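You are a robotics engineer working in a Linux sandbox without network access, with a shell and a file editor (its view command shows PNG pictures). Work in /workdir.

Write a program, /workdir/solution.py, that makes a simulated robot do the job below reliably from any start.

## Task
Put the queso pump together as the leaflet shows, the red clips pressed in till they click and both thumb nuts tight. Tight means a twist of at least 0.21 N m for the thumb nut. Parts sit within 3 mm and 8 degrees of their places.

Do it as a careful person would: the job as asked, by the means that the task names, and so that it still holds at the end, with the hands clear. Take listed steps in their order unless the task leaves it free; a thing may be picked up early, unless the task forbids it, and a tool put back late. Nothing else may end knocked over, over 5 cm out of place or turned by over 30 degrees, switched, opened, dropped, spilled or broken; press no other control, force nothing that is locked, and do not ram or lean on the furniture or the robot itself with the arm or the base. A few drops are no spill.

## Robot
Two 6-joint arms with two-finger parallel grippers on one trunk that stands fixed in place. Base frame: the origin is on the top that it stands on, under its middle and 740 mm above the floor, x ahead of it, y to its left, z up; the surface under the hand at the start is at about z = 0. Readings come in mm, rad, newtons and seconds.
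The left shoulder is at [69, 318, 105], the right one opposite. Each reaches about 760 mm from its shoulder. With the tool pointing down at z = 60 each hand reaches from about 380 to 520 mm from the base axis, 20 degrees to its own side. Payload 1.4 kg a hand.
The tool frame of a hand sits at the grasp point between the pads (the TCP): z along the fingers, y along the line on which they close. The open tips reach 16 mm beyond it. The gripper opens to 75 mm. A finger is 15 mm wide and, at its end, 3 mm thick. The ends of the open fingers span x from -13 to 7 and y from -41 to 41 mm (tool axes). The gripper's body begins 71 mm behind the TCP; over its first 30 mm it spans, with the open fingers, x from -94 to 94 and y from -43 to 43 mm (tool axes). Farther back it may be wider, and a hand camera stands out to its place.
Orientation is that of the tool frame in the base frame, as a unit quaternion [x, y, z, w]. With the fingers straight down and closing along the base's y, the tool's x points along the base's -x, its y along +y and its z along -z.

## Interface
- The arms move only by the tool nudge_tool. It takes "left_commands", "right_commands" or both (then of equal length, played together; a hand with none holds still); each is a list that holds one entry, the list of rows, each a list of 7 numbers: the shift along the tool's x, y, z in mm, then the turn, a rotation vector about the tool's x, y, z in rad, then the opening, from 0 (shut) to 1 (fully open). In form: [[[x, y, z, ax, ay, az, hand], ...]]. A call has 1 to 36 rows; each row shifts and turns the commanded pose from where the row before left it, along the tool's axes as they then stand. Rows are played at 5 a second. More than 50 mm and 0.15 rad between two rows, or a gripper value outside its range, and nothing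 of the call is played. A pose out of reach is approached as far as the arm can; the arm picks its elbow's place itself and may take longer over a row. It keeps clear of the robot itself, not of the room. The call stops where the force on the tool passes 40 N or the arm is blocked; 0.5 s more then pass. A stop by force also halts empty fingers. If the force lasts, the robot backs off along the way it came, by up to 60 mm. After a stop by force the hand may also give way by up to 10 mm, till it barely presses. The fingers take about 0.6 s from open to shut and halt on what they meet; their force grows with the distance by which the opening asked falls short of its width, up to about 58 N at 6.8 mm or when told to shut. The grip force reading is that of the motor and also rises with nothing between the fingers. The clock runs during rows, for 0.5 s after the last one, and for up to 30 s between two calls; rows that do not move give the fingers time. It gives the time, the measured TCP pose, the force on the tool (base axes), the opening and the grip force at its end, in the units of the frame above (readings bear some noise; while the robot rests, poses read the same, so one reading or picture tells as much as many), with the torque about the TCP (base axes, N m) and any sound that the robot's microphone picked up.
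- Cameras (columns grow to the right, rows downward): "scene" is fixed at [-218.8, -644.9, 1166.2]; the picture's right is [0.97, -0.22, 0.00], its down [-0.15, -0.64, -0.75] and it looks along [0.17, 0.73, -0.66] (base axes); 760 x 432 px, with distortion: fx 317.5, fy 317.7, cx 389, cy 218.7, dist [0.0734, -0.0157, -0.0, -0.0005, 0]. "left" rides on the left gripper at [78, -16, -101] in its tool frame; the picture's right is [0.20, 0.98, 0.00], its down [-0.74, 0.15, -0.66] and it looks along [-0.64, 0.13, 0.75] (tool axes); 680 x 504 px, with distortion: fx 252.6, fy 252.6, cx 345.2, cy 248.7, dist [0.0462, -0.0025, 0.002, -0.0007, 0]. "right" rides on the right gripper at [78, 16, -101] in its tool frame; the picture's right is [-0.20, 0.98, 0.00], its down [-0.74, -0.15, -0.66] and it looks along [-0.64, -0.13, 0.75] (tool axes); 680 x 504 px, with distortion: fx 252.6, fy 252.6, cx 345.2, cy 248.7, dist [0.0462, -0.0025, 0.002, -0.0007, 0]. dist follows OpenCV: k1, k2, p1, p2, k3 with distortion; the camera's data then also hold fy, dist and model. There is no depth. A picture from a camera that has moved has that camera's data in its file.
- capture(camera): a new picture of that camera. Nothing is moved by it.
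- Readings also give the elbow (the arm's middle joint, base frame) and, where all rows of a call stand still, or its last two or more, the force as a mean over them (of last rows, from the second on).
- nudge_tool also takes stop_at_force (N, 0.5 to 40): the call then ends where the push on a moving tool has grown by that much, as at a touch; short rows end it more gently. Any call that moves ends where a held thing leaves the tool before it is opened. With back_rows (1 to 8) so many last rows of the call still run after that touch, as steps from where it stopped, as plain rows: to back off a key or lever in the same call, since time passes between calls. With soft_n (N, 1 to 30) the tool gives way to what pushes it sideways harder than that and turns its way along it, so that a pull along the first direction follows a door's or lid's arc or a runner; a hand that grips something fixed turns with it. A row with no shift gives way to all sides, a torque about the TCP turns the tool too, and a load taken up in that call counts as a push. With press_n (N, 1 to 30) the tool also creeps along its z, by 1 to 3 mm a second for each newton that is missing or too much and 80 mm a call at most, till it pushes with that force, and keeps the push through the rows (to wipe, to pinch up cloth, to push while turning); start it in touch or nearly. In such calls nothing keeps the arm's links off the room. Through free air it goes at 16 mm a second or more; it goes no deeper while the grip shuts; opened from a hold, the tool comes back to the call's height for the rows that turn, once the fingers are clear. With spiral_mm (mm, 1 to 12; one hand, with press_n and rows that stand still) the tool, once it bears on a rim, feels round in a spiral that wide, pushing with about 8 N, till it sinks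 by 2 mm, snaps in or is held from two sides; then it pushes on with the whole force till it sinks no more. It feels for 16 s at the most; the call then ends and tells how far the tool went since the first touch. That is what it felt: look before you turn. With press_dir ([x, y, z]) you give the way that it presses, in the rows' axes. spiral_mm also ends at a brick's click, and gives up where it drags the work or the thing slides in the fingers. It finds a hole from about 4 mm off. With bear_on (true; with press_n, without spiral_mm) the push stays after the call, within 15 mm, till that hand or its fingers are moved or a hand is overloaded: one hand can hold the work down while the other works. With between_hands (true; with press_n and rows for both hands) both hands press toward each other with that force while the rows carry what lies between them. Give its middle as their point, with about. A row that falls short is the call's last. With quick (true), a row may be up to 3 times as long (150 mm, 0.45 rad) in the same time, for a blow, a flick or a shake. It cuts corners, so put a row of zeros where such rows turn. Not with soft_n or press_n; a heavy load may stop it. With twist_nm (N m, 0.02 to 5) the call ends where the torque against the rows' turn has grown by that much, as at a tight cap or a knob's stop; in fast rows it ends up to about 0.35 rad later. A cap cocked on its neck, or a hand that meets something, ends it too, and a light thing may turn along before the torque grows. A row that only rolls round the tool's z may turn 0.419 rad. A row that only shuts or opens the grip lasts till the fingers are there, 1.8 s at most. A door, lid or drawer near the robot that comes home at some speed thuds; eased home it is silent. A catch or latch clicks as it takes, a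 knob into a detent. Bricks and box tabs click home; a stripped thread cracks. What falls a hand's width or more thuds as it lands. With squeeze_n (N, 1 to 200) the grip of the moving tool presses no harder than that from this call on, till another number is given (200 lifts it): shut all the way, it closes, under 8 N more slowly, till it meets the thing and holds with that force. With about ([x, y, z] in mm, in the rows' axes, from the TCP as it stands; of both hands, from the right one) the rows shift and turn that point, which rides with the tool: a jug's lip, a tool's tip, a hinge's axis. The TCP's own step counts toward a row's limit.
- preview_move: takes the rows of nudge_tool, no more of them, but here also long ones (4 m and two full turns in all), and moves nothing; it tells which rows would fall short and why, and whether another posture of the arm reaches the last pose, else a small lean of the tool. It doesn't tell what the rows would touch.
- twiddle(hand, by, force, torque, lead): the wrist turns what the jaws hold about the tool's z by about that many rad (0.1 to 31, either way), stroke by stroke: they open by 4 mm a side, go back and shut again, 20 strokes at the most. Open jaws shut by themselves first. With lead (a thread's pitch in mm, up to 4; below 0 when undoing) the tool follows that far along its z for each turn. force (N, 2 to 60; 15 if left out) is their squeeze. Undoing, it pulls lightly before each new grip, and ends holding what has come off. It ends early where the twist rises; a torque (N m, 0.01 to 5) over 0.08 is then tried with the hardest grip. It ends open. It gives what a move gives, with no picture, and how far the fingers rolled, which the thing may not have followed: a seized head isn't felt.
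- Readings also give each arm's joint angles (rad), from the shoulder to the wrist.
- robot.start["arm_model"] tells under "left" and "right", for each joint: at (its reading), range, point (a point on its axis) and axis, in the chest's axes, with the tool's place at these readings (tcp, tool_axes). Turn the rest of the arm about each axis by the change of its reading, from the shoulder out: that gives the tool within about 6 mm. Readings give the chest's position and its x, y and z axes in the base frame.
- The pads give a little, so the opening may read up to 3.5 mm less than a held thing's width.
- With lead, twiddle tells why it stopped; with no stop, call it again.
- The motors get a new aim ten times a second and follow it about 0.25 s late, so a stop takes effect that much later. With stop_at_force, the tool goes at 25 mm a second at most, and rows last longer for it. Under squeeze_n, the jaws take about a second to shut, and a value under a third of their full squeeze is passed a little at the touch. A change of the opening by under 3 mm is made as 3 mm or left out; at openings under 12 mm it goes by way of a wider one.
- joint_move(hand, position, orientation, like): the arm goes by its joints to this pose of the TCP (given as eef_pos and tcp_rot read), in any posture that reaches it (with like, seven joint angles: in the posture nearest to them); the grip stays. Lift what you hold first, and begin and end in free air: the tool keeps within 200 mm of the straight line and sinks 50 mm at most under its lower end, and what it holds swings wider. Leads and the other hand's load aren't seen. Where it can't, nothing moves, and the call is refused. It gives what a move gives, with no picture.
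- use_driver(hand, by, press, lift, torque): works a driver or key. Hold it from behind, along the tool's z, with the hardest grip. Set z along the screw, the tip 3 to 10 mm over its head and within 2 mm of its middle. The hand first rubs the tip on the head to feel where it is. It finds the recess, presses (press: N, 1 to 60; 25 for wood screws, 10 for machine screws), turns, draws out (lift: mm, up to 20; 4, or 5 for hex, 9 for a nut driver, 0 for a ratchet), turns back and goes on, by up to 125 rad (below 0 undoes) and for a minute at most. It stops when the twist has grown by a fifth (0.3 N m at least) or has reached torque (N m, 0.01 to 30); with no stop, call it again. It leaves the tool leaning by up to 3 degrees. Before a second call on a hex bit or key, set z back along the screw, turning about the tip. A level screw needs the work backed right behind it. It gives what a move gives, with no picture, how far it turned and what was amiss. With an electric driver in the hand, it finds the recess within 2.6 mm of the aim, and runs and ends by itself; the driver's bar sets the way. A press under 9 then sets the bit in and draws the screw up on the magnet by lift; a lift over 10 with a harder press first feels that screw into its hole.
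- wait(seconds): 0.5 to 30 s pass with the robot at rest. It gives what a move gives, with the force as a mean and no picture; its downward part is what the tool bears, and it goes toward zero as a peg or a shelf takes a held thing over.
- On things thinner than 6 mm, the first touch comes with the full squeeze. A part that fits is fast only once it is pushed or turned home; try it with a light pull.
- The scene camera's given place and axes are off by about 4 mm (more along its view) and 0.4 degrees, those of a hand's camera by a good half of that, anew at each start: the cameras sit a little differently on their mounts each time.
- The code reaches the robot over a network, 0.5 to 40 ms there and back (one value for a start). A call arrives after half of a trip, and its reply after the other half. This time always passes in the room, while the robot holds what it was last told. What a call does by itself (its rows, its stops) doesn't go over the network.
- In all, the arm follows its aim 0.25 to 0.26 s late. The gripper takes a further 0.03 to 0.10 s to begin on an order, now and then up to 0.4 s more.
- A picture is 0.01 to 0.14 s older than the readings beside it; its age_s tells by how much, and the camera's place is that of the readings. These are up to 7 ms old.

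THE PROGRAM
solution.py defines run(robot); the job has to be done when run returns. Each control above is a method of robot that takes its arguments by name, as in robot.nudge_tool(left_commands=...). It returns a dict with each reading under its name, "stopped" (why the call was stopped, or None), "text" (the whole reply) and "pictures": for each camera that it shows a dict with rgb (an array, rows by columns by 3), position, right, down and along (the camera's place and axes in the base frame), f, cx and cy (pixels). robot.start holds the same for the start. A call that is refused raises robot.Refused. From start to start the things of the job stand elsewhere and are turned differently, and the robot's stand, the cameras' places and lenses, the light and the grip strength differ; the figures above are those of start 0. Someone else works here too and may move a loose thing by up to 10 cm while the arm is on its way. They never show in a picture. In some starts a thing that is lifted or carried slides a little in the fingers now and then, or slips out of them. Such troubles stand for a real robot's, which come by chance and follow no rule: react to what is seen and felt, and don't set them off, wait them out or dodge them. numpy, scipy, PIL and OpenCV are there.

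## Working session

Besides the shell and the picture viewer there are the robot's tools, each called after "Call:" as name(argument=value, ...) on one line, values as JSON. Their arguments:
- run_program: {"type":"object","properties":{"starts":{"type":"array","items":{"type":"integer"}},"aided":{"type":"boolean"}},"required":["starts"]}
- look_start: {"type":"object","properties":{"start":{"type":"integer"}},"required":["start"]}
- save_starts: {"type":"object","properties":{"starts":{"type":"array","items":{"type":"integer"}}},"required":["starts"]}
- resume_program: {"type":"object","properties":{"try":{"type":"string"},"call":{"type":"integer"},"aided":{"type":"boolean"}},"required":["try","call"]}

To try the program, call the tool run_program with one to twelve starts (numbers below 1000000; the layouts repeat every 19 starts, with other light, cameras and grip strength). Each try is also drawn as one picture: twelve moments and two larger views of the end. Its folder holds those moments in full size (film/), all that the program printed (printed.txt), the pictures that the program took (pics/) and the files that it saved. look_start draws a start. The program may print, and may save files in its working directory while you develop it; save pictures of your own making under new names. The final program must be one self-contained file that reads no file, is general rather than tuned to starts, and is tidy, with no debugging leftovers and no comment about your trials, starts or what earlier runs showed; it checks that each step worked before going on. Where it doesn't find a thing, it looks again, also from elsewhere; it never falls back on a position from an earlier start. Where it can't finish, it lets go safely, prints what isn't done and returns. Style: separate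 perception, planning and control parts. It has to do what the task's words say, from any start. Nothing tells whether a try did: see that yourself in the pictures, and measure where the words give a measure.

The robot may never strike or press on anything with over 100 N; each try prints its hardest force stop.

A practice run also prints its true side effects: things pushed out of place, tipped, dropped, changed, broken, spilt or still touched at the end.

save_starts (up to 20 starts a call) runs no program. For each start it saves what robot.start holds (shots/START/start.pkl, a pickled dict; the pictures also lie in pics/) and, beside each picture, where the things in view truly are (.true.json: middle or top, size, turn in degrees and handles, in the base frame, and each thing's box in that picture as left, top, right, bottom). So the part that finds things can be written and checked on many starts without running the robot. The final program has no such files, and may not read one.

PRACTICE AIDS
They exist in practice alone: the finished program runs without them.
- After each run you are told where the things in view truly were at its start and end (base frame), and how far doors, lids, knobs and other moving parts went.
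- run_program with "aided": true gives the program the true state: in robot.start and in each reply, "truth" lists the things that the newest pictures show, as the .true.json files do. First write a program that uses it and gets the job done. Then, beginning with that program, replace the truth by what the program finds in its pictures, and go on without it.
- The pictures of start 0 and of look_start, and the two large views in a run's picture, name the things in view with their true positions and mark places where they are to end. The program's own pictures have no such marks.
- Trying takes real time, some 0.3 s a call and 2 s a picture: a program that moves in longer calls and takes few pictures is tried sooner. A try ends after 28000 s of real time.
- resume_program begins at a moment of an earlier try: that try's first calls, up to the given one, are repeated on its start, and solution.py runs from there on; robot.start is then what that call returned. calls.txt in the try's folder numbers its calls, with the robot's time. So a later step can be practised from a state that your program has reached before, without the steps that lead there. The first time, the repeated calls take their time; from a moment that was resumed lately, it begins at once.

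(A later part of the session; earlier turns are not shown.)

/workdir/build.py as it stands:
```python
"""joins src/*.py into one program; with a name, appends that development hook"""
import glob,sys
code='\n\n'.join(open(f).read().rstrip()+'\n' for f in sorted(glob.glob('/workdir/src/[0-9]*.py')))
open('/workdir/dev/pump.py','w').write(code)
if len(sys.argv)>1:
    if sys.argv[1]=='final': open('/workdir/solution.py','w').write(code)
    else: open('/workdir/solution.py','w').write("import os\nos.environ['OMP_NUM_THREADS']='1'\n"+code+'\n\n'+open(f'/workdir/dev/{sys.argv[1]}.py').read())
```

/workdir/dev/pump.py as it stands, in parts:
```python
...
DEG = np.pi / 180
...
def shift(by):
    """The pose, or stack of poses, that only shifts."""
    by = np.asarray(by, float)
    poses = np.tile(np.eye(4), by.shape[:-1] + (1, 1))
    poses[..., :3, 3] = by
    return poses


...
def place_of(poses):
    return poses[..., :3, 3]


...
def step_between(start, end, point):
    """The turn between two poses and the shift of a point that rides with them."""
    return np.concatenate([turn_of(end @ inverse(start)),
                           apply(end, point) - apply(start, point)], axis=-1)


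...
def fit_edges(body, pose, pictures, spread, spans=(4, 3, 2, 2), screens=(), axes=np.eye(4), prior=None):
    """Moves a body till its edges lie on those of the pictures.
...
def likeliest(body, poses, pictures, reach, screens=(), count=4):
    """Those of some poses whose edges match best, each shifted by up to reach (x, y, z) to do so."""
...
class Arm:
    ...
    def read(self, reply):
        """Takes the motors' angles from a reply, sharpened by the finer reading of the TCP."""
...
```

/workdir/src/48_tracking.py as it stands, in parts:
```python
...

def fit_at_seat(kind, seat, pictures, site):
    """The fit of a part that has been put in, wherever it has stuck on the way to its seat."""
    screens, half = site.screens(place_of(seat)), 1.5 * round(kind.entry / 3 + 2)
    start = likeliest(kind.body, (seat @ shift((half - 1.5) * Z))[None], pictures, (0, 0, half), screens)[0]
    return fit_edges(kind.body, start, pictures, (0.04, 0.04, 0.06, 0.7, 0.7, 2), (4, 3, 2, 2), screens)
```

Call:
run_program(starts=[1,3,5,8,9,11,12,13,14,15,17,18])

```text
start 1: the program ran to its end; ended at 454 s after 223 calls; force stops 0; side effects: none; picture: runs/015_start1/film.png
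truly, at the start (base frame, mm): pump housing middle [325.0, -50.0, 70.0], turned -90.0 degrees; bronze bush middle [186.0, 276.0, 17.0], turned 147.0 degrees; black rotor middle [250.0, 118.0, 29.0], turned 101.0 degrees; white roller middle [478.0, 61.0, 22.0], turned 59.0 degrees; white roller middle [191.0, 164.0, 22.0], turned -148.0 degrees; white roller middle [180.0, -360.0, 22.0], turned -95.0 degrees; white roller middle [315.0, -313.0, 22.0], turned -172.0 degrees; blue retainer middle [314.0, 244.0, 22.0], turned -55.0 degrees; pump tube middle [421.0, 172.0, 19.0], turned 0.0 degrees; clear cover middle [411.0, -265.0, 35.0], turned -90.0 degrees; red tube clip middle [79.0, -53.0, 6.0], turned 41.0 degrees; red tube clip middle [285.0, -387.0, 15.0], turned 44.0 degrees; thumb nut middle [183.0, -19.0, 21.0], turned -69.0 degrees; thumb nut middle [463.0, -90.0, 21.0], turned 62.0 degrees; brown prep board middle [436.0, -50.0, 6.0], turned -90.0 degrees; loose red shirt middle [272.0, -547.0, 44.0], its own corners (two of the hem, then the upper outer ends) [[177.0, -557.0, 5.0], [282.0, -528.0, 2.0], [192.0, -677.0, 12.0], [202.0, -488.0, 1.0]], the middle of its top edge [383.0, -580.0, 5.0], 12% lying open
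truly, at the end (base frame, mm): pump housing middle [325.0, -50.0, 70.0], turned -90.0 degrees; black rotor middle [336.0, -50.0, 78.0], turned 90.0 degrees; white roller middle [478.0, 61.0, 22.0], turned 59.0 degrees; white roller middle [191.0, 164.0, 22.0], turned -148.0 degrees; white roller middle [180.0, -360.0, 22.0], turned -95.0 degrees; white roller middle [315.0, -313.0, 22.0], turned -172.0 degrees; blue retainer middle [314.0, 244.0, 22.0], turned -55.0 degrees; pump tube middle [421.0, 172.0, 19.0], turned 0.0 degrees; clear cover middle [411.0, -265.0, 35.0], turned -90.0 degrees; red tube clip middle [79.0, -53.0, 6.0], turned 41.0 degrees; red tube clip middle [285.0, -387.0, 14.0], turned 44.0 degrees; thumb nut middle [183.0, -19.0, 21.0], turned -69.0 degrees; thumb nut middle [463.0, -90.0, 21.0], turned 62.0 degrees; loose red shirt middle [275.0, -540.0, 40.0], its own corners (two of the hem, then the upper outer ends) [[175.0, -553.0, 6.0], [283.0, -527.0, 2.0], [193.0, -679.0, 12.0], [206.0, -470.0, 1.0]], the middle of its top edge [384.0, -582.0, 4.0], 13% lying open
sim 454s real 1028s cpu 92s calls 223; [117] rotor: it lies 7.9 mm and 1 degrees from its seat | [142] rotor: it lies 8.7 mm and 1 degrees from its seat | [168] rotor: it does not show in its seat | [222] the rotor is nowhere in view | [223] not done: rotor, roller, retainer, tube, clip, cover, nut

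start 3: the program ran to its end; ended at 346 s after 145 calls; force stops 0; side effects: none; picture: runs/015_start3/film.png
truly, at the start (base frame, mm): pump housing middle [309.0, 355.0, 70.0], turned -88.0 degrees; bronze bush middle [165.0, 571.0, 17.0], turned 81.0 degrees; black rotor middle [256.0, 661.0, 29.0], turned 9.0 degrees; white roller middle [458.0, 467.0, 22.0], turned 37.0 degrees; white roller middle [350.0, 505.0, 22.0], turned -39.0 degrees; white roller middle [191.0, -5.0, 9.0], turned -2.0 degrees; white roller middle [272.0, 30.0, 22.0], turned 117.0 degrees; blue retainer middle [404.0, 484.0, 22.0], turned -179.0 degrees; pump tube middle [415.0, 627.0, 19.0], turned 176.0 degrees; clear cover middle [401.0, 142.0, 35.0], turned -88.0 degrees; red tube clip middle [173.0, 386.0, 18.0], turned 125.0 degrees; red tube clip middle [160.0, 144.0, 18.0], turned -51.0 degrees; thumb nut middle [263.0, 196.0, 21.0], turned -38.0 degrees; thumb nut middle [286.0, 134.0, 21.0], turned -88.0 degrees; loose red shirt middle [272.0, -147.0, 44.0], its own corners (two of the hem, then the upper outer ends) [[177.0, -157.0, 5.0], [282.0, -128.0, 2.0], [192.0, -277.0, 12.0], [202.0, -88.0, 1.0]], the middle of its top edge [383.0, -180.0, 5.0], 12% lying open; brown prep board middle [420.0, 358.0, 6.0], turned -88.0 degrees
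truly, at the end (base frame, mm): pump housing middle [309.0, 355.0, 70.0], turned -88.0 degrees; black rotor middle [320.0, 355.0, 78.0], turned 1.0 degrees; white roller middle [458.0, 467.0, 22.0], turned 37.0 degrees; white roller middle [350.0, 505.0, 22.0], turned -39.0 degrees; white roller middle [191.0, -5.0, 9.0], turned -2.0 degrees; white roller middle [272.0, 30.0, 22.0], turned 117.0 degrees; blue retainer middle [404.0, 484.0, 22.0], turned -179.0 degrees; pump tube middle [415.0, 627.0, 19.0], turned 176.0 degrees; clear cover middle [374.0, 130.0, 35.0], turned -88.0 degrees; red tube clip middle [173.0, 386.0, 18.0], turned 125.0 degrees; red tube clip middle [160.0, 144.0, 18.0], turned -51.0 degrees; thumb nut middle [263.0, 196.0, 21.0], turned -38.0 degrees; thumb nut middle [286.0, 134.0, 21.0], turned -88.0 degrees; loose red shirt middle [272.0, -147.0, 44.0], its own corners (two of the hem, then the upper outer ends) [[177.0, -157.0, 5.0], [282.0, -128.0, 2.0], [192.0, -277.0, 12.0], [202.0, -88.0, 1.0]], the middle of its top edge [383.0, -180.0, 5.0], 12% lying open; brown prep board middle [420.0, 358.0, 6.0], turned -88.0 degrees; queso pump leaflet middle [587.0, 363.0, 145.0], turned -88.0 degrees
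sim 346s real 615s cpu 101s calls 145; [92] rotor: it does not show in its seat | [144] the rotor is nowhere in view | [145] not done: rotor, roller, retainer, tube, clip, cover, nut

start 5: the program ran to its end; ended at 1821 s after 942 calls; force stops 0; side effects: none; picture: runs/015_start5/film.png
truly, at the start (base frame, mm): pump housing middle [325.0, -50.0, 70.0], turned -90.0 degrees; bronze bush middle [458.0, 4.0, 17.0], turned -19.0 degrees; black rotor middle [290.0, 152.0, 29.0], turned 2.0 degrees; white roller middle [228.0, 174.0, 22.0], turned 20.0 degrees; white roller middle [478.0, 69.0, 22.0], turned 169.0 degrees; white roller middle [180.0, -362.0, 22.0], turned -92.0 degrees; white roller middle [479.0, -172.0, 22.0], turned 75.0 degrees; blue retainer middle [219.0, 265.0, 22.0], turned 125.0 degrees; pump tube middle [494.0, 248.0, 19.0], turned 108.0 degrees; clear cover middle [420.0, -349.0, 35.0], turned -169.0 degrees; red tube clip middle [309.0, -173.0, 18.0], turned -38.0 degrees; red tube clip middle [243.0, -390.0, 14.0], turned -17.0 degrees; thumb nut middle [155.0, -40.0, 14.0], turned 8.0 degrees; thumb nut middle [443.0, -213.0, 21.0], turned 97.0 degrees; brown prep board middle [436.0, -50.0, 6.0], turned -90.0 degrees; loose red shirt middle [272.0, -547.0, 44.0], its own corners (two of the hem, then the upper outer ends) [[177.0, -557.0, 5.0], [282.0, -528.0, 2.0], [192.0, -677.0, 12.0], [202.0, -488.0, 1.0]], the middle of its top edge [383.0, -580.0, 5.0], 12% lying open
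truly, at the end (base frame, mm): pump housing middle [324.0, -51.0, 70.0], turned -90.0 degrees; black rotor middle [335.0, -51.0, 78.0], turned 1.0 degrees; white roller middle [320.0, -37.0, 77.0], turned 148.0 degrees; white roller middle [321.0, -66.0, 77.0], turned 19.0 degrees; white roller middle [349.0, -36.0, 77.0], turned 47.0 degrees; blue retainer middle [335.0, -51.0, 97.0], turned 90.0 degrees; pump tube middle [301.0, -51.0, 77.0], turned -90.0 degrees; clear cover middle [336.0, -50.0, 110.0], turned -90.0 degrees; red tube clip middle [258.0, -11.0, 87.0], turned -90.0 degrees; red tube clip middle [257.0, -90.0, 87.0], turned 92.0 degrees; thumb nut middle [336.0, 21.0, 124.0], turned -103.0 degrees; thumb nut middle [335.0, -123.0, 124.0], turned 85.0 degrees; loose red shirt middle [272.0, -547.0, 43.0], its own corners (two of the hem, then the upper outer ends) [[177.0, -557.0, 5.0], [282.0, -528.0, 2.0], [192.0, -677.0, 12.0], [202.0, -488.0, 1.0]], the middle of its top edge [383.0, -580.0, 5.0], 12% lying open
sim 1821s real 4123s cpu 148s calls 942; [132] roller: the fingers stop 8 mm from their place | [141] roller: the fingers stop 5 mm from their place | [182] roller: the fingers stop 5 mm from their place | [337] tube: it lies 8.8 mm and 1 degrees from its seat | [347] tube: the fingers shut to 0 mm instead of 14 | [393] tube: it lies 6.6 mm and 1 degrees from its seat | [562] clip: it does not click | [580] clip: it sticks 13 mm above its seat | [754] nut: the right arm was stopped: stopped in row 14 (right hand): the held thing left the tool; the commanded pose is now the measured one | [942] done: the pump is together and both nuts are tight

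start 8: the program ran to its end; ended at 1102 s after 604 calls; force stops 0; side effects: none; picture: runs/015_start8/film.png
truly, at the start (base frame, mm): pump housing middle [325.0, 350.0, 70.0], turned -90.0 degrees; bronze bush middle [303.0, 564.0, 17.0], turned 114.0 degrees; black rotor middle [157.0, 682.0, 26.0], turned -167.0 degrees; white roller middle [380.0, 463.0, 22.0], turned -158.0 degrees; white roller middle [234.0, 527.0, 22.0], turned 3.0 degrees; white roller middle [154.0, 62.0, 10.0], turned 160.0 degrees; white roller middle [258.0, 68.0, 22.0], turned -73.0 degrees; blue retainer middle [287.0, 661.0, 22.0], turned -142.0 degrees; pump tube middle [421.0, 572.0, 19.0], turned 0.0 degrees; clear cover middle [411.0, 135.0, 35.0], turned -90.0 degrees; red tube clip middle [169.0, 372.0, 18.0], turned -179.0 degrees; red tube clip middle [226.0, 135.0, 29.0], turned -90.0 degrees; thumb nut middle [276.0, 150.0, 21.0], turned 59.0 degrees; thumb nut middle [462.0, 265.0, 21.0], turned 178.0 degrees; loose red shirt middle [272.0, -147.0, 44.0], its own corners (two of the hem, then the upper outer ends) [[177.0, -157.0, 5.0], [282.0, -128.0, 2.0], [192.0, -277.0, 12.0], [202.0, -88.0, 1.0]], the middle of its top edge [383.0, -180.0, 5.0], 12% lying open; brown prep board middle [436.0, 350.0, 6.0], turned -90.0 degrees
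truly, at the end (base frame, mm): pump housing middle [325.0, 350.0, 70.0], turned -90.0 degrees; bronze bush middle [335.0, 350.0, 57.0], turned 66.0 degrees; black rotor middle [336.0, 350.0, 78.0], turned 90.0 degrees; white roller middle [321.0, 364.0, 77.0], turned -132.0 degrees; white roller middle [350.0, 335.0, 77.0], turned -81.0 degrees; white roller middle [321.0, 335.0, 77.0], turned 0.0 degrees; blue retainer middle [336.0, 350.0, 97.0], turned -179.0 degrees; pump tube middle [302.0, 350.0, 77.0], turned -90.0 degrees; clear cover middle [411.0, 135.0, 35.0], turned -90.0 degrees; red tube clip middle [258.0, 389.0, 87.0], turned 89.0 degrees; red tube clip middle [217.0, 207.0, 28.0], turned 91.0 degrees; thumb nut middle [276.0, 150.0, 21.0], turned 59.0 degrees; thumb nut middle [462.0, 265.0, 21.0], turned 178.0 degrees; loose red shirt middle [272.0, -147.0, 44.0], its own corners (two of the hem, then the upper outer ends) [[177.0, -157.0, 5.0], [282.0, -128.0, 2.0], [192.0, -277.0, 12.0], [202.0, -88.0, 1.0]], the middle of its top edge [383.0, -180.0, 5.0], 12% lying open; brown prep board middle [436.0, 350.0, 6.0], turned -90.0 degrees; queso pump leaflet middle [603.0, 350.0, 145.0], turned -90.0 degrees
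sim 1102s real 2288s cpu 92s calls 604; [38] bush: it is not where it was | [398] clip: it sticks 13 mm above its seat | [420] clip: it sticks 16 mm above its seat | [436] clip: it sticks 15 mm above its seat | [479] clip: it sticks 12 mm above its seat | [504] clip: it sticks 17 mm above its seat | [526] clip: it sticks 12 mm above its seat | [563] clip: it sticks 11 mm above its seat | [579] clip: it sticks 15 mm above its seat | [595] clip: it sticks 15 mm above its seat | [603] the clip could not be put in | [604] not done: clip, cover, nut

start 9: the program ran to its end; ended at 314 s after 144 calls; force stops 0; side effects: none; picture: runs/015_start9/film.png
truly, at the start (base frame, mm): pump housing middle [325.0, 350.0, 70.0], turned -90.0 degrees; black rotor middle [456.0, 387.0, 29.0], turned -78.0 degrees; white roller middle [246.0, 661.0, 22.0], turned 162.0 degrees; white roller middle [213.0, -8.0, 10.0], turned -84.0 degrees; white roller middle [305.0, 86.0, 22.0], turned -129.0 degrees; pump tube middle [421.0, 572.0, 19.0], turned 0.0 degrees; clear cover middle [402.0, 46.0, 35.0], turned 93.0 degrees; red tube clip middle [210.0, 268.0, 18.0], turned 167.0 degrees; red tube clip middle [240.0, 79.0, 18.0], turned 63.0 degrees; thumb nut middle [182.0, 396.0, 21.0], turned 124.0 degrees; thumb nut middle [447.0, 171.0, 21.0], turned 116.0 degrees; brown prep board middle [436.0, 350.0, 6.0], turned -90.0 degrees; queso pump leaflet middle [603.0, 350.0, 145.0], turned -90.0 degrees; loose red shirt middle [272.0, -147.0, 44.0], its own corners (two of the hem, then the upper outer ends) [[177.0, -157.0, 5.0], [282.0, -128.0, 2.0], [192.0, -277.0, 12.0], [202.0, -88.0, 1.0]], the middle of its top edge [383.0, -180.0, 5.0], 12%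 lying open
truly, at the end (base frame, mm): pump housing middle [325.0, 350.0, 70.0], turned -90.0 degrees; black rotor middle [336.0, 350.0, 78.0], turned -91.0 degrees; white roller middle [246.0, 661.0, 22.0], turned 162.0 degrees; white roller middle [213.0, -8.0, 10.0], turned -84.0 degrees; white roller middle [305.0, 86.0, 22.0], turned -129.0 degrees; blue retainer middle [290.0, 581.0, 22.0], turned -103.0 degrees; pump tube middle [421.0, 572.0, 19.0], turned 0.0 degrees; clear cover middle [402.0, 46.0, 35.0], turned 93.0 degrees; red tube clip middle [210.0, 268.0, 18.0], turned 167.0 degrees; red tube clip middle [240.0, 79.0, 18.0], turned 64.0 degrees; thumb nut middle [182.0, 396.0, 21.0], turned 124.0 degrees; thumb nut middle [447.0, 171.0, 21.0], turned 117.0 degrees; loose red shirt middle [272.0, -147.0, 44.0], its own corners (two of the hem, then the upper outer ends) [[177.0, -157.0, 5.0], [282.0, -128.0, 2.0], [192.0, -277.0, 12.0], [202.0, -88.0, 1.0]], the middle of its top edge [383.0, -180.0, 5.0], 12% lying open; brown prep board middle [436.0, 350.0, 6.0], turned -90.0 degrees; queso pump leaflet middle [605.0, 348.0, 145.0], turned -90.0 degrees
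sim 314s real 502s cpu 68s calls 144; [92] rotor: it does not show in its seat | [143] the rotor is nowhere in view | [144] not done: rotor, roller, retainer, tube, clip, cover, nut

start 11: the program ran to its end; ended at 1437 s after 749 calls; force stops 0; side effects: none; picture: runs/015_start11/film.png
truly, at the start (base frame, mm): pump housing middle [325.0, 350.0, 70.0], turned -90.0 degrees; bronze bush middle [233.0, 473.0, 17.0], turned 44.0 degrees; black rotor middle [311.0, 500.0, 29.0], turned -90.0 degrees; white roller middle [260.0, 673.0, 22.0], turned -122.0 degrees; white roller middle [217.0, 678.0, 22.0], turned -35.0 degrees; white roller middle [148.0, 60.0, 10.0], turned -7.0 degrees; white roller middle [319.0, 35.0, 22.0], turned -98.0 degrees; blue retainer middle [161.0, 570.0, 21.0], turned -165.0 degrees; pump tube middle [421.0, 572.0, 19.0], turned 0.0 degrees; clear cover middle [411.0, 135.0, 35.0], turned -90.0 degrees; red tube clip middle [237.0, 235.0, 18.0], turned 38.0 degrees; red tube clip middle [226.0, 135.0, 29.0], turned -90.0 degrees; thumb nut middle [128.0, 239.0, 9.0], turned 131.0 degrees; thumb nut middle [304.0, 107.0, 21.0], turned -117.0 degrees; brown prep board middle [436.0, 350.0, 6.0], turned -90.0 degrees; queso pump leaflet middle [603.0, 350.0, 145.0], turned -90.0 degrees
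truly, at the end (base frame, mm): pump housing middle [325.0, 350.0, 70.0], turned -90.0 degrees; black rotor middle [336.0, 350.0, 78.0], turned -92.0 degrees; white roller middle [321.0, 336.0, 77.0], turned -133.0 degrees; white roller middle [351.0, 364.0, 77.0], turned -71.0 degrees; white roller middle [350.0, 334.0, 77.0], turned -24.0 degrees; white roller middle [322.0, 365.0, 77.0], turned -57.0 degrees; blue retainer middle [336.0, 350.0, 97.0], turned 0.0 degrees; pump tube middle [301.0, 351.0, 77.0], turned -90.0 degrees; clear cover middle [337.0, 351.0, 110.0], turned -90.0 degrees; red tube clip middle [258.0, 311.0, 87.0], turned 90.0 degrees; red tube clip middle [258.0, 390.0, 87.0], turned 89.0 degrees; thumb nut middle [336.0, 422.0, 124.0], turned 16.0 degrees; thumb nut middle [336.0, 278.0, 124.0], turned -104.0 degrees; loose red shirt middle [272.0, -147.0, 44.0], its own corners (two of the hem, then the upper outer ends) [[177.0, -157.0, 5.0], [282.0, -128.0, 2.0], [192.0, -277.0, 12.0], [202.0, -88.0, 1.0]], the middle of its top edge [383.0, -180.0, 5.0], 12% lying open; brown prep board middle [436.0, 350.0, 6.0], turned -90.0 degrees; queso pump leaflet middle [603.0, 350.0, 145.0], turned -90.0 degrees
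sim 1437s real 2916s cpu 75s calls 749; [97] rotor: it lies 10.3 mm and 1 degrees from its seat | [123] rotor: it lies 4.8 mm and 2 degrees from its seat | [267] roller: it sticks 8 mm above its seat | [596] nut: the left arm was stopped: stopped in row 12 (left hand): the held thing left the tool; the commanded pose is now the measured one | [606] nut: the left arm was stopped: stopped in row 19 (left hand): the held thing left the tool; the commanded pose is now the measured one | [615] nut: the left arm was stopped: stopped in row 24 (left hand): the held thing left the tool; the commanded pose is now the measured one | [726] nut: the left arm was stopped: stopped in row 17 (left hand): the held thing left the tool; the command

start 12: the program ran to its end; ended at 544 s after 300 calls; force stops 0; side effects: queso roller3 is still touched; picture: runs/015_start12/film.png
truly, at the start (base frame, mm): pump housing middle [325.0, -50.0, 70.0], turned -90.0 degrees; bronze bush middle [158.0, 155.0, 13.0], turned -87.0 degrees; black rotor middle [453.0, 31.0, 29.0], turned 87.0 degrees; white roller middle [280.0, 210.0, 22.0], turned -2.0 degrees; white roller middle [393.0, 69.0, 22.0], turned -126.0 degrees; white roller middle [223.0, -421.0, 10.0], turned 96.0 degrees; white roller middle [235.0, -403.0, 9.0], turned -6.0 degrees; blue retainer middle [289.0, 111.0, 22.0], turned -91.0 degrees; pump tube middle [428.0, 194.0, 19.0], turned 12.0 degrees; clear cover middle [411.0, -265.0, 35.0], turned -90.0 degrees; red tube clip middle [120.0, -58.0, 6.0], turned -82.0 degrees; red tube clip middle [464.0, -71.0, 18.0], turned 79.0 degrees; thumb nut middle [156.0, 69.0, 14.0], turned -2.0 degrees; thumb nut middle [314.0, -316.0, 21.0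], turned 39.0 degrees; brown prep board middle [436.0, -50.0, 6.0], turned -90.0 degrees; loose red shirt middle [272.0, -547.0, 44.0], its own corners (two of the hem, then the upper outer ends) [[177.0, -557.0, 5.0], [282.0, -528.0, 2.0], [192.0, -677.0, 12.0], [202.0, -488.0, 1.0]], the middle of its top edge [383.0, -580.0, 5.0], 12% lying open
truly, at the end (base frame, mm): pump housing middle [325.0, -50.0, 70.0], turned -90.0 degrees; black rotor middle [336.0, -50.0, 78.0], turned 90.0 degrees; white roller middle [321.0, -35.0, 77.0], turned -57.0 degrees; white roller middle [350.0, -64.0, 77.0], turned 39.0 degrees; white roller middle [320.0, -64.0, 77.0], turned -65.0 degrees; white roller middle [220.0, -239.0, 61.0], turned 32.0 degrees; blue retainer middle [289.0, 111.0, 22.0], turned -91.0 degrees; pump tube middle [428.0, 194.0, 19.0], turned 12.0 degrees; clear cover middle [411.0, -265.0, 35.0], turned -90.0 degrees; red tube clip middle [120.0, -58.0, 6.0], turned -82.0 degrees; red tube clip middle [464.0, -71.0, 18.0], turned 79.0 degrees; thumb nut middle [156.0, 69.0, 14.0], turned -2.0 degrees; thumb nut middle [314.0, -316.0, 21.0], turned 39.0 degrees; brown prep board middle [436.0, -50.0, 6.0], turned -90.0 degrees; loose red shirt middle [270.0, -543.0, 39.0], its own corners (two of the hem, then the upper outer ends) [[177.0, -558.0, 5.0], [282.0, -528.0, 2.0], [194.0, -678.0, 12.0], [201.0, -489.0, 1.0]], the middle of its top edge [383.0, -580.0, 4.0], 12% lying open; queso pump leaflet middle [603.0, -50.0, 145.0], turned -90.0 degrees
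sim 543s real 1347s cpu 109s calls 300; [272] roller: no free path for the right arm | [275] roller: no free path for the right arm | [278] roller: no free path for the right arm | [280] roller: no free path for the right arm | [282] roller: no free path for the right arm | [284] roller: no free path for the right arm | [286] roller: no free path for the right arm | [288] roller: no free path for the right arm | [290] roller: no free path for the right arm | [292] roller: no free path for the right arm | [294] roller: no free path for the right arm | [296] roller: no free path for the right arm | [298] roller: no free path for the right arm | [299] the roller could not be put in | [300] no free path for the right arm | [300] not d

start 13: the program ran to its end; ended at 392 s after 212 calls; force stops 0; side effects: none; picture: runs/015_start13/film.png
truly, at the start (base frame, mm): pump housing middle [325.0, 350.0, 70.0], turned -90.0 degrees; bronze bush middle [279.0, 666.0, 17.0], turned -89.0 degrees; black rotor middle [311.0, 500.0, 29.0], turned -90.0 degrees; white roller middle [422.0, 479.0, 22.0], turned -162.0 degrees; white roller middle [183.0, 539.0, 22.0], turned -100.0 degrees; white roller middle [129.0, 101.0, 10.0], turned -11.0 degrees; white roller middle [357.0, -3.0, 9.0], turned -2.0 degrees; blue retainer middle [181.0, 486.0, 22.0], turned -162.0 degrees; pump tube middle [423.0, 603.0, 19.0], turned -3.0 degrees; clear cover middle [411.0, 135.0, 35.0], turned -90.0 degrees; red tube clip middle [467.0, 271.0, 18.0], turned -2.0 degrees; thumb nut middle [223.0, 184.0, 21.0], turned 3.0 degrees; thumb nut middle [446.0, 344.0, 21.0], turned 89.0 degrees; loose red shirt middle [272.0, -147.0, 44.0], its own corners (two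 of the hem, then the upper outer ends) [[177.0, -157.0, 5.0], [282.0, -128.0, 2.0], [192.0, -277.0, 12.0], [202.0, -88.0, 1.0]], the middle of its top edge [383.0, -180.0, 5.0], 12% lying open; brown prep board middle [436.0, 350.0, 6.0], turned -90.0 degrees
truly, at the end (base frame, mm): pump housing middle [325.0, 350.0, 70.0], turned -90.0 degrees; black rotor middle [336.0, 350.0, 78.0], turned -92.0 degrees; white roller middle [351.0, 365.0, 77.0], turned -174.0 degrees; white roller middle [321.0, 336.0, 77.0], turned -126.0 degrees; white roller middle [129.0, 101.0, 10.0], turned -11.0 degrees; white roller middle [350.0, 335.0, 77.0], turned 153.0 degrees; blue retainer middle [181.0, 486.0, 22.0], turned -162.0 degrees; pump tube middle [423.0, 603.0, 19.0], turned -3.0 degrees; clear cover middle [411.0, 135.0, 35.0], turned -90.0 degrees; red tube clip middle [467.0, 271.0, 18.0], turned -2.0 degrees; thumb nut middle [210.0, 190.0, 21.0], turned 1.0 degrees; thumb nut middle [446.0, 344.0, 21.0], turned 89.0 degrees; loose red shirt middle [272.0, -147.0, 42.0], its own corners (two of the hem, then the upper outer ends) [[177.0, -157.0, 5.0], [282.0, -128.0, 2.0], [193.0, -278.0, 12.0], [202.0, -87.0, 1.0]], the middle of its top edge [383.0, -180.0, 4.0], 12% lying open; brown prep board middle [436.0, 350.0, 6.0], turned -90.0 degrees; queso pump leaflet middle [603.0, 350.0, 145.0], turned -90.0 degrees
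sim 392s real 965s cpu 65s calls 212; [211] roller: no grasp reaches it | [211] roller: no grasp reaches it | [211] roller: no grasp reaches it | [211] roller: no grasp reaches it | [211] roller: no grasp reaches it | [211] roller: no grasp reaches it | [211] roller: no grasp reaches it | [211] roller: no grasp reaches it | [211] roller: no grasp reaches it | [211] roller: no grasp reaches it | [211] roller: no grasp reaches it | [211] roller: no grasp reaches it | [211] roller: no grasp reaches it | [211] roller: no grasp reaches it | [211] the roller could not be put in | [212] not done: roller, retainer, tube, clip, cover, nut

start 14: the program ran to its end; ended at 394 s after 169 calls; force stops 0; side effects: none; picture: runs/015_start14/film.png
truly, at the start (base frame, mm): pump housing middle [325.0, 350.0, 70.0], turned -90.0 degrees; bronze bush middle [287.0, 520.0, 17.0], turned 130.0 degrees; black rotor middle [410.0, 496.0, 29.0], turned 92.0 degrees; white roller middle [201.0, 700.0, 9.0], turned 3.0 degrees; white roller middle [250.0, 650.0, 22.0], turned -157.0 degrees; white roller middle [152.0, 119.0, 10.0], turned 111.0 degrees; white roller middle [392.0, 21.0, 22.0], turned -130.0 degrees; blue retainer middle [306.0, 638.0, 22.0], turned 2.0 degrees; pump tube middle [467.0, 623.0, 19.0], turned -88.0 degrees; clear cover middle [411.0, 135.0, 35.0], turned -90.0 degrees; red tube clip middle [197.0, 344.0, 18.0], turned -30.0 degrees; red tube clip middle [226.0, 135.0, 29.0], turned -90.0 degrees; thumb nut middle [179.0, 424.0, 21.0], turned 157.0 degrees; thumb nut middle [315.0, 71.0, 21.0], turned -34.0 degrees; loose red shirt middle [272.0, -147.0, 44.0], its own corners (two of the hem, then the upper outer ends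) [[177.0, -157.0, 5.0], [282.0, -128.0, 2.0], [192.0, -277.0, 12.0], [202.0, -88.0, 1.0]], the middle of its top edge [383.0, -180.0, 5.0], 12% lying open; brown prep board middle [436.0, 350.0, 6.0], turned -90.0 degrees
truly, at the end (base frame, mm): pump housing middle [325.0, 350.0, 70.0], turned -90.0 degrees; black rotor middle [336.0, 350.0, 78.0], turned 180.0 degrees; white roller middle [152.0, 119.0, 10.0], turned 111.0 degrees; white roller middle [392.0, 21.0, 22.0], turned -130.0 degrees; blue retainer middle [306.0, 638.0, 22.0], turned 2.0 degrees; pump tube middle [467.0, 623.0, 19.0], turned -88.0 degrees; clear cover middle [411.0, 135.0, 35.0], turned -90.0 degrees; red tube clip middle [197.0, 344.0, 18.0], turned -30.0 degrees; red tube clip middle [226.0, 135.0, 29.0], turned -90.0 degrees; thumb nut middle [315.0, 71.0, 21.0], turned -34.0 degrees; loose red shirt middle [272.0, -148.0, 43.0], its own corners (two of the hem, then the upper outer ends) [[177.0, -157.0, 5.0], [282.0, -128.0, 2.0], [192.0, -277.0, 12.0], [202.0, -88.0, 1.0]], the middle of its top edge [383.0, -180.0, 4.0], 12% lying open; brown prep board middle [436.0, 350.0, 6.0], turned -90.0 degrees; queso pump leaflet middle [603.0, 350.0, 145.0], turned -90.0 degrees
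sim 394s real 723s cpu 120s calls 169; [48] bush: the left arm was stopped: stopped in row 6 (left hand): the held thing left the tool; the commanded pose is now the measured one | [114] rotor: it lies 10.5 mm and 0 degrees from its seat | [116] rotor: it is not where it was | [168] the rotor is nowhere in view | [169] not done: rotor, roller, retainer, tube, clip, cover, nut

start 15: the program ran to its end; ended at 894 s after 500 calls; force stops 0; side effects: none; picture: runs/015_start15/film.png
truly, at the start (base frame, mm): pump housing middle [319.0, 348.0, 70.0], turned -91.0 degrees; bronze bush middle [290.0, 673.0, 17.0], turned 69.0 degrees; white roller middle [137.0, 505.0, 9.0], turned -95.0 degrees; white roller middle [350.0, 640.0, 22.0], turned -175.0 degrees; white roller middle [205.0, 21.0, 22.0], turned 109.0 degrees; white roller middle [180.0, 145.0, 22.0], turned -86.0 degrees; blue retainer middle [155.0, 641.0, 19.0], turned 99.0 degrees; pump tube middle [431.0, 529.0, 19.0], turned 177.0 degrees; clear cover middle [401.0, 132.0, 35.0], turned -91.0 degrees; red tube clip middle [183.0, 250.0, 18.0], turned -125.0 degrees; red tube clip middle [241.0, 134.0, 18.0], turned 113.0 degrees; thumb nut middle [164.0, 441.0, 21.0], turned 9.0 degrees; thumb nut middle [458.0, 296.0, 21.0], turned -107.0 degrees; loose red shirt middle [272.0, -147.0, 44.0], its own corners (two of the hem, then the upper outer ends) [[177.0, -157.0, 5.0], [282.0, -128.0, 2.0], [192.0, -277.0, 12.0], [202.0, -88.0, 1.0]], the middle of its top edge [383.0, -180.0, 5.0], 12% lying open
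truly, at the end (base frame, mm): pump housing middle [319.0, 348.0, 70.0], turned -91.0 degrees; black rotor middle [330.0, 348.0, 78.0], turned -91.0 degrees; white roller middle [316.0, 363.0, 77.0], turned 27.0 degrees; white roller middle [345.0, 362.0, 77.0], turned -136.0 degrees; white roller middle [315.0, 333.0, 77.0], turned 6.0 degrees; blue retainer middle [330.0, 348.0, 97.0], turned -91.0 degrees; pump tube middle [294.0, 348.0, 77.0], turned -91.0 degrees; clear cover middle [401.0, 132.0, 35.0], turned -91.0 degrees; red tube clip middle [183.0, 250.0, 18.0], turned -125.0 degrees; red tube clip middle [242.0, 134.0, 18.0], turned 113.0 degrees; thumb nut middle [165.0, 441.0, 21.0], turned 9.0 degrees; thumb nut middle [458.0, 296.0, 21.0], turned -107.0 degrees; loose red shirt middle [272.0, -147.0, 44.0], its own corners (two of the hem, then the upper outer ends) [[177.0, -157.0, 5.0], [282.0, -128.0, 2.0], [192.0, -277.0, 12.0], [202.0, -88.0, 1.0]], the middle of its top edge [383.0, -180.0, 5.0], 12% lying open; brown prep board middle [430.0, 346.0, 6.0], turned -91.0 degrees; queso pump leaflet middle [596.0, 343.0, 145.0], turned -91.0 degrees
sim 894s real 1387s cpu 83s calls 500; [45] bush: the fingers stop 5 mm from their place | [169] roller: it sticks 23 mm above its seat | [194] roller: it sticks 24 mm above its seat | [210] roller: it sticks 24 mm above its seat | [344] retainer: it is not where it was | [440] tube: it lies 7.2 mm and 5 degrees from its seat | [447] tube: it is not where it was | [499] the tube is nowhere in view | [500] not done: tube, clip, cover, nut

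start 17: the program ran to its end; ended at 329 s after 152 calls; force stops 0; side effects: none; picture: runs/015_start17/film.png
truly, at the start (base frame, mm): pump housing middle [223.0, 336.0, 68.0], turned -2.0 degrees; bronze bush middle [404.0, 388.0, 17.0], turned -48.0 degrees; black rotor middle [400.0, 523.0, 29.0], turned 147.0 degrees; white roller middle [429.0, 330.0, 22.0], turned -129.0 degrees; white roller middle [231.0, 25.0, 22.0], turned 140.0 degrees; white roller middle [322.0, 34.0, 22.0], turned 10.0 degrees; blue retainer middle [181.0, 567.0, 22.0], turned -93.0 degrees; pump tube middle [330.0, 641.0, 19.0], turned -96.0 degrees; clear cover middle [411.0, 135.0, 35.0], turned -90.0 degrees; red tube clip middle [257.0, 148.0, 18.0], turned 96.0 degrees; thumb nut middle [258.0, 204.0, 21.0], turned 125.0 degrees; thumb nut middle [277.0, 79.0, 21.0], turned 118.0 degrees; brown prep board middle [436.0, 350.0, 6.0], turned -90.0 degrees; queso pump leaflet middle [603.0, 350.0, 145.0], turned -90.0 degrees; loose red shirt middle [272.0, -147.0, 44.0], its own corners (two of the hem, then the upper outer ends) [[177.0, -157.0, 5.0], [282.0, -128.0, 2.0], [192.0, -277.0, 12.0], [202.0, -88.0, 1.0]], the middle of its top edge [383.0, -180.0, 5.0], 12% lying open; folded crew shirt middle [346.0, -278.0, -289.0], turned -89.0 degrees
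truly, at the end (base frame, mm): pump housing middle [223.0, 336.0, 68.0], turned -2.0 degrees; black rotor middle [224.0, 347.0, 76.0], turned 178.0 degrees; white roller middle [429.0, 330.0, 22.0], turned -129.0 degrees; white roller middle [232.0, 474.0, 22.0], turned 9.0 degrees; white roller middle [231.0, 25.0, 22.0], turned 140.0 degrees; white roller middle [322.0, 34.0, 22.0], turned 10.0 degrees; blue retainer middle [181.0, 567.0, 22.0], turned -93.0 degrees; pump tube middle [330.0, 641.0, 19.0], turned -96.0 degrees; clear cover middle [411.0, 135.0, 35.0], turned -90.0 degrees; red tube clip middle [168.0, 465.0, 18.0], turned 32.0 degrees; red tube clip middle [257.0, 148.0, 18.0], turned 96.0 degrees; thumb nut middle [258.0, 204.0, 21.0], turned 125.0 degrees; thumb nut middle [277.0, 79.0, 21.0], turned 118.0 degrees; loose red shirt middle [272.0, -147.0, 44.0], its own corners (two of the hem, then the upper outer ends) [[177.0, -157.0, 5.0], [282.0, -128.0, 2.0], [192.0, -277.0, 12.0], [202.0, -88.0, 1.0]], the middle of its top edge [383.0, -180.0, 5.0], 12% lying open; brown prep board middle [436.0, 350.0, 6.0], turned -90.0 degrees; queso pump leaflet middle [603.0, 350.0, 145.0], turned -90.0 degrees
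sim 329s real 564s cpu 84s calls 152; [98] rotor: it does not show in its seat | [151] the rotor is nowhere in view | [152] not done: rotor, roller, retainer, tube, clip, cover, nut

start 18: the program ran to its end; ended at 693 s after 381 calls; force stops 0; side effects: none; picture: runs/015_start18/film.png
truly, at the start (base frame, mm): pump housing middle [325.0, 350.0, 70.0], turned -90.0 degrees; bronze bush middle [203.0, 477.0, 17.0], turned -128.0 degrees; black rotor middle [447.0, 566.0, 29.0], turned 107.0 degrees; white roller middle [173.0, 10.0, 10.0], turned -139.0 degrees; white roller middle [397.0, 27.0, 22.0], turned -174.0 degrees; blue retainer middle [295.0, 619.0, 22.0], turned -178.0 degrees; pump tube middle [156.0, 662.0, 15.0], turned -74.0 degrees; clear cover middle [411.0, 135.0, 35.0], turned -90.0 degrees; red tube clip middle [337.0, 11.0, 15.0], turned 137.0 degrees; thumb nut middle [171.0, 219.0, 21.0], turned -88.0 degrees; thumb nut middle [296.0, 130.0, 21.0], turned -90.0 degrees; loose red shirt middle [272.0, -147.0, 44.0], its own corners (two of the hem, then the upper outer ends) [[177.0, -157.0, 5.0], [282.0, -128.0, 2.0], [192.0, -277.0, 12.0], [202.0, -88.0, 1.0]], the middle of its top edge [383.0, -180.0, 5.0], 12% lying open; brown prep board middle [436.0, 350.0, 6.0], turned -90.0 degrees
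truly, at the end (base frame, mm): pump housing middle [325.0, 350.0, 70.0], turned -90.0 degrees; pump tube middle [302.0, 350.0, 77.0], turned -90.0 degrees; clear cover middle [411.0, 135.0, 35.0], turned -90.0 degrees; red tube clip middle [337.0, 11.0, 14.0], turned 136.0 degrees; thumb nut middle [171.0, 219.0, 21.0], turned -88.0 degrees; thumb nut middle [296.0, 130.0, 21.0], turned -90.0 degrees; loose red shirt middle [270.0, -148.0, 42.0], its own corners (two of the hem, then the upper outer ends) [[177.0, -157.0, 5.0], [282.0, -128.0, 2.0], [193.0, -278.0, 12.0], [201.0, -88.0, 1.0]], the middle of its top edge [383.0, -180.0, 4.0], 12% lying open; brown prep board middle [436.0, 350.0, 6.0], turned -90.0 degrees; queso pump leaflet middle [603.0, 350.0, 145.0], turned -90.0 degrees
sim 693s real 1344s cpu 73s calls 381; [197] roller: it sticks 19 mm above its seat | [322] tube: it lies 8.1 mm and 1 degrees from its seat | [325] tube: it is not where it was | [379] the tube is nowhere in view | [381] not done: tube, clip, cover, nut
```

```bash
cd /workdir && cat > dev/ck.py <<'E'
import sys; sys.path.insert(0,'/workdir/dev')
import pump as P; from pump import *; import pickle,glob,time,hook,os
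from mont import mont,up,gam,flip
from data import draw
np.set_printoptions(precision=2,suppress=True,linewidth=190)
class R:
    n=0
    class Refused(Exception): pass
    def preview_move(s,**k): return {'text':''}
def load(path):
    d=hook.Dev.__new__(hook.Dev); d.G=vars(P); d.robot=R(); return d.load(path if os.path.exists(path) else sorted(glob.glob('/workdir/runs/'+path))[0])
def files(pat): return sorted(glob.glob('/workdir/runs/'+pat))
def short(f): return f.split('/')[-2][:3]+'s'+f.split('/')[-2].split('start')[1]+':'+f.split('_')[-3 if 'seat' in f or 'picked' in f else -2]
def st(a,b,p): d=step_between(a,b,p); return f'{d[3:].round(1)} {(d[:3]/DEG).round(1)}'
E
grep -h "at seat" runs/015_start*/log.txt | awk '{print $5}' | sort | uniq -c; for k in rotor tube; do grep "at seat $k" runs/015_start*/log.txt | sed 's/runs.015_start//; s/.log.txt//' | cut -c1-120; done
```

```text
     12 bush
      5 clip
      2 cover
      8 nut
      5 retainer
     26 roller
     16 rotor
      7 tube
1:[117 231s]  at seat rotor 0.43/1879 [ 0.1 -0.4  7.9] [ 0.5  0.7 -0.1]deg ['ov14', 'ov15']
1:[142 276s]  at seat rotor 0.41/2225 [0.1 0.4 8.7] [-0.8  0.1  0.2]deg ['ov21', 'ov22']
1:[168 315s]  at seat rotor 0.39/2197 [0.4 1.  8.7] [-1.8  0.1 -0.2]deg ['ov28', 'ov29']
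11:[97 180s]  at seat rotor 0.41/1904 [-0.1  0.  10.3] [-0.9 -0.6 -0.6]deg ['ov17', 'ov18']
11:[123 217s]  at seat rotor 0.43/1814 [ 0.6 -0.2  4.8] [-0.6 -1.6 -0.1]deg ['ov24', 'ov25']
11:[150 255s]  at seat rotor 0.51/1796 [-0.3  1.1  2.9] [ 0.1 -0.3 -1. ]deg ['ov32', 'ov33']
12:[132 247s]  at seat rotor 0.79/1909 [ 0.9 -0.  -0.8] [0.1 0.2 0.4]deg ['ov15', 'ov16']
13:[94 188s]  at seat rotor 0.68/1673 [-0.5  0.1 -0.4] [-0.5  0.1 -0.5]deg ['ov14', 'ov15']
14:[114 218s]  at seat rotor 0.45/1937 [-0.3 -0.3 10.5] [-0.4 -0.1 -0.3]deg ['ov18', 'ov19']
15:[101 198s]  at seat rotor 0.69/1747 [ 0.2 -0.1  0.6] [-0.4  0.2 -0.1]deg ['ov15', 'ov16']
17:[98 185s]  at seat rotor 0.30/2218 [ 0.   0.4 11.7] [-0.8  0.3  0.1]deg ['ov16', 'ov17']
18:[102 192s]  at seat rotor 0.63/1696 [-0.1  0.2  0.4] [-0.5  0.1 -0.2]deg ['ov16', 'ov17']
3:[92 184s]  at seat rotor 0.38/1808 [-0.2 -1.1  9.4] [-1.3  0.2  0.2]deg ['ov15', 'ov16']
5:[124 242s]  at seat rotor 0.75/1956 [0.4 0.6 0.3] [-0.3  0.1 -0.7]deg ['ov13', 'ov14']
8:[97 190s]  at seat rotor 0.78/1754 [ 1.  -0.   0.1] [-0.3  0.2  0. ]deg ['ov14', 'ov15']
9:[92 173s]  at seat rotor 0.36/2039 [ 0.4 -0.1 10.6] [ 0.2  0.7 -0.5]deg ['ov15', 'ov16']
11:[366 623s]  at seat tube 0.63/2029 [ 0.3 -0.8  0.3] [ 0.7  0.2 -0.4]deg ['ov86', 'ov87']
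15:[440 774s]  at seat tube 0.54/2149 [-0.2 -0.   7.2] [ 4.4 -1.2  0.1]deg ['ov95', 'ov96']
18:[322 572s]  at seat tube 0.44/1784 [ 0.8 -0.7  8. ] [-0.4  0.9 -0.2]deg ['ov71', 'ov72']
5:[337 611s]  at seat tube 0.49/1725 [-0.6  0.9  8.7] [ 1.  -0.1  0.1]deg ['ov63', 'ov64']
5:[393 700s]  at seat tube 0.48/1694 [0.2 0.3 6.6] [ 0.6 -0.4  0. ]deg ['ov75', 'ov76']
5:[423 748s]  at seat tube 0.67/1421 [1.  0.5 0.9] [0.1 0.3 0. ]deg ['ov83', 'ov84']
8:[284 500s]  at seat tube 0.71/1834 [ 0.6 -0.2 -0.5] [0.2 0.  0.3]deg ['ov64', 'ov65']
```

```bash
cd /workdir && python3 - <<'E'
s=open('src/48_tracking.py').read()
s=s[:s.index('def fit_at_seat')]+'''def fit_at_seat(kind, seat, pictures, site):
    """The fit of a part that has been put in: in its seat, or wherever it has stuck on the way."""
    screens = site.screens(place_of(seat))
    higher = seat @ shift(np.outer(np.arange(5, kind.entry + 5, 2.5), Z))
    fits = [fit_edges(kind.body, start, pictures, (0.03, 0.03, 0.06, 0.7, 0.7, 1.5), (4, 3, 2, 2), screens)
            for start in [seat, *likeliest(kind.body, higher, pictures, (1.5, 1.5, 0), screens, 2)]]
    return max(fits, key=lambda fit: fit.support + 0.08 * (fit is fits[0]))
'''
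open('src/48_tracking.py','w').write(s)
E
python3 build.py; cat > dev/t_seat.py <<'E'
from ck import *
for kind in sys.argv[1:]:
    D=[]
    for f in files(f'01[5-9]*/ck_*_seat_{kind}.pkl'):
        k,seat,pics,site=load(f); fit=fit_at_seat(k,seat,pics,site); d=step_between(seat,fit.pose,k.body.middle); D.append(np.r_[d[3:],d[:3]/DEG,fit.support])
        if abs(d[5])>2.5 or fit.support<.55 or norm(d[3:5])>1.5: print('  ',short(f),D[-1])
    print(kind,len(D),'mean',np.mean(D,0),'sd',np.std(D,0))
E
cd dev; OMP_NUM_THREADS=1 python3 t_seat.py bush rotor roller retainer tube clip cover nut; cd ..; python3 - <<'E'
import json
for n in (8,):
    for t in json.load(open(f'/workdir/shots/{n}/pics/000_scene.true.json'))['things']: print(t['name'],t.get('size'),end='; ')
E
```

```text
   015s14:0080 [-1.78 -0.02  0.85  0.05  0.22 -2.89  0.92]
   015s17:0069 [-0.92 -0.64  2.91  0.26 -2.69  1.29  0.92]
   015s18:0065 [-0.87  0.93  3.14 -1.39 -0.45 -0.8   0.88]
   015s3:0065 [ 0.3  -0.77  2.56  0.51 -2.45 -0.42  0.93]
bush 12 mean [-0.73  0.01  1.99  0.16 -0.95 -0.61  0.9 ] sd [0.5  0.59 0.66 0.82 0.94 1.1  0.03]
rotor 16 mean [ 0.5   0.07 -0.08 -0.17  0.08 -0.33  0.72] sd [0.41 0.6  0.45 0.28 0.19 0.38 0.05]
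   015s12:0164 [ 0.33 -0.29 -2.7  -0.2  -0.49  0.17  0.9 ]
   015s12:0236 [ 0.97  2.12 -1.06 -0.41 -0.46 -0.02  0.88]
   015s15:0337 [-0.94 -1.02 -0.98  0.23 -1.25  0.44  0.54]
   015s18:0259 [-1.63  0.82  0.05  0.75  0.42  0.69  0.83]
roller 26 mean [ 0.    0.16 -1.13  0.19 -0.16  0.16  0.85] sd [0.58 0.87 0.68 0.53 0.42 0.4  0.07]
retainer 5 mean [ 0.36 -0.02  0.64  0.12 -0.14  0.16  0.75] sd [0.3  0.27 0.36 0.18 0.26 0.44 0.02]
   015s5:0423 [ 1.87  0.01  0.06  0.14 -0.32  0.67  0.76]
tube 7 mean [ 0.52 -0.24 -0.35  0.07 -0.12  0.22  0.77] sd [0.78 0.45 0.66 0.48 0.28 0.34 0.07]
   015s5:0476 [ 1.62 -0.41 -1.78 -0.2   0.2   0.05  0.82]
clip 5 mean [ 0.36  0.02 -0.71 -0.88 -0.53  0.    0.83] sd [0.73 0.37 0.88 0.67 0.7  1.13 0.02]
cover 2 mean [ 0.53  0.36  0.63  0.02  0.17 -0.26  0.67] sd [0.33 0.68 0.13 0.4  0.05 0.28 0.08]
   015s11:0748 [-0.12  1.87 -0.27  0.02  0.51 -0.41  0.81]
nut 8 mean [ 0.44  0.51  0.08  0.05 -0.18  0.    0.88] sd [0.47 0.7  0.48 0.33 0.36 0.83 0.04]
pump housing [172.0, 166.0, 116.0]; bronze bush [36.0, 34.0, 9.0]; black rotor [58.0, 58.0, 34.0]; white roller [19.0, 18.0, 20.0]; white roller [19.0, 18.0, 20.0]; white roller [19.0, 18.0, 20.0]; white roller [19.0, 18.0, 20.0]; blue retainer [45.0, 45.0, 20.0]; pump tube [93.0, 164.0, 14.0]; clear cover [172.0, 120.0, 47.0]; red tube clip [32.0, 12.0, 33.0]; red tube clip [32.0, 12.0, 33.0]; thumb nut [30.0, 30.0, 18.0]; thumb nut [30.0, 30.0, 18.0]; loose red shirt None; brown prep board [660.0, 540.0, 12.0]; 
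```

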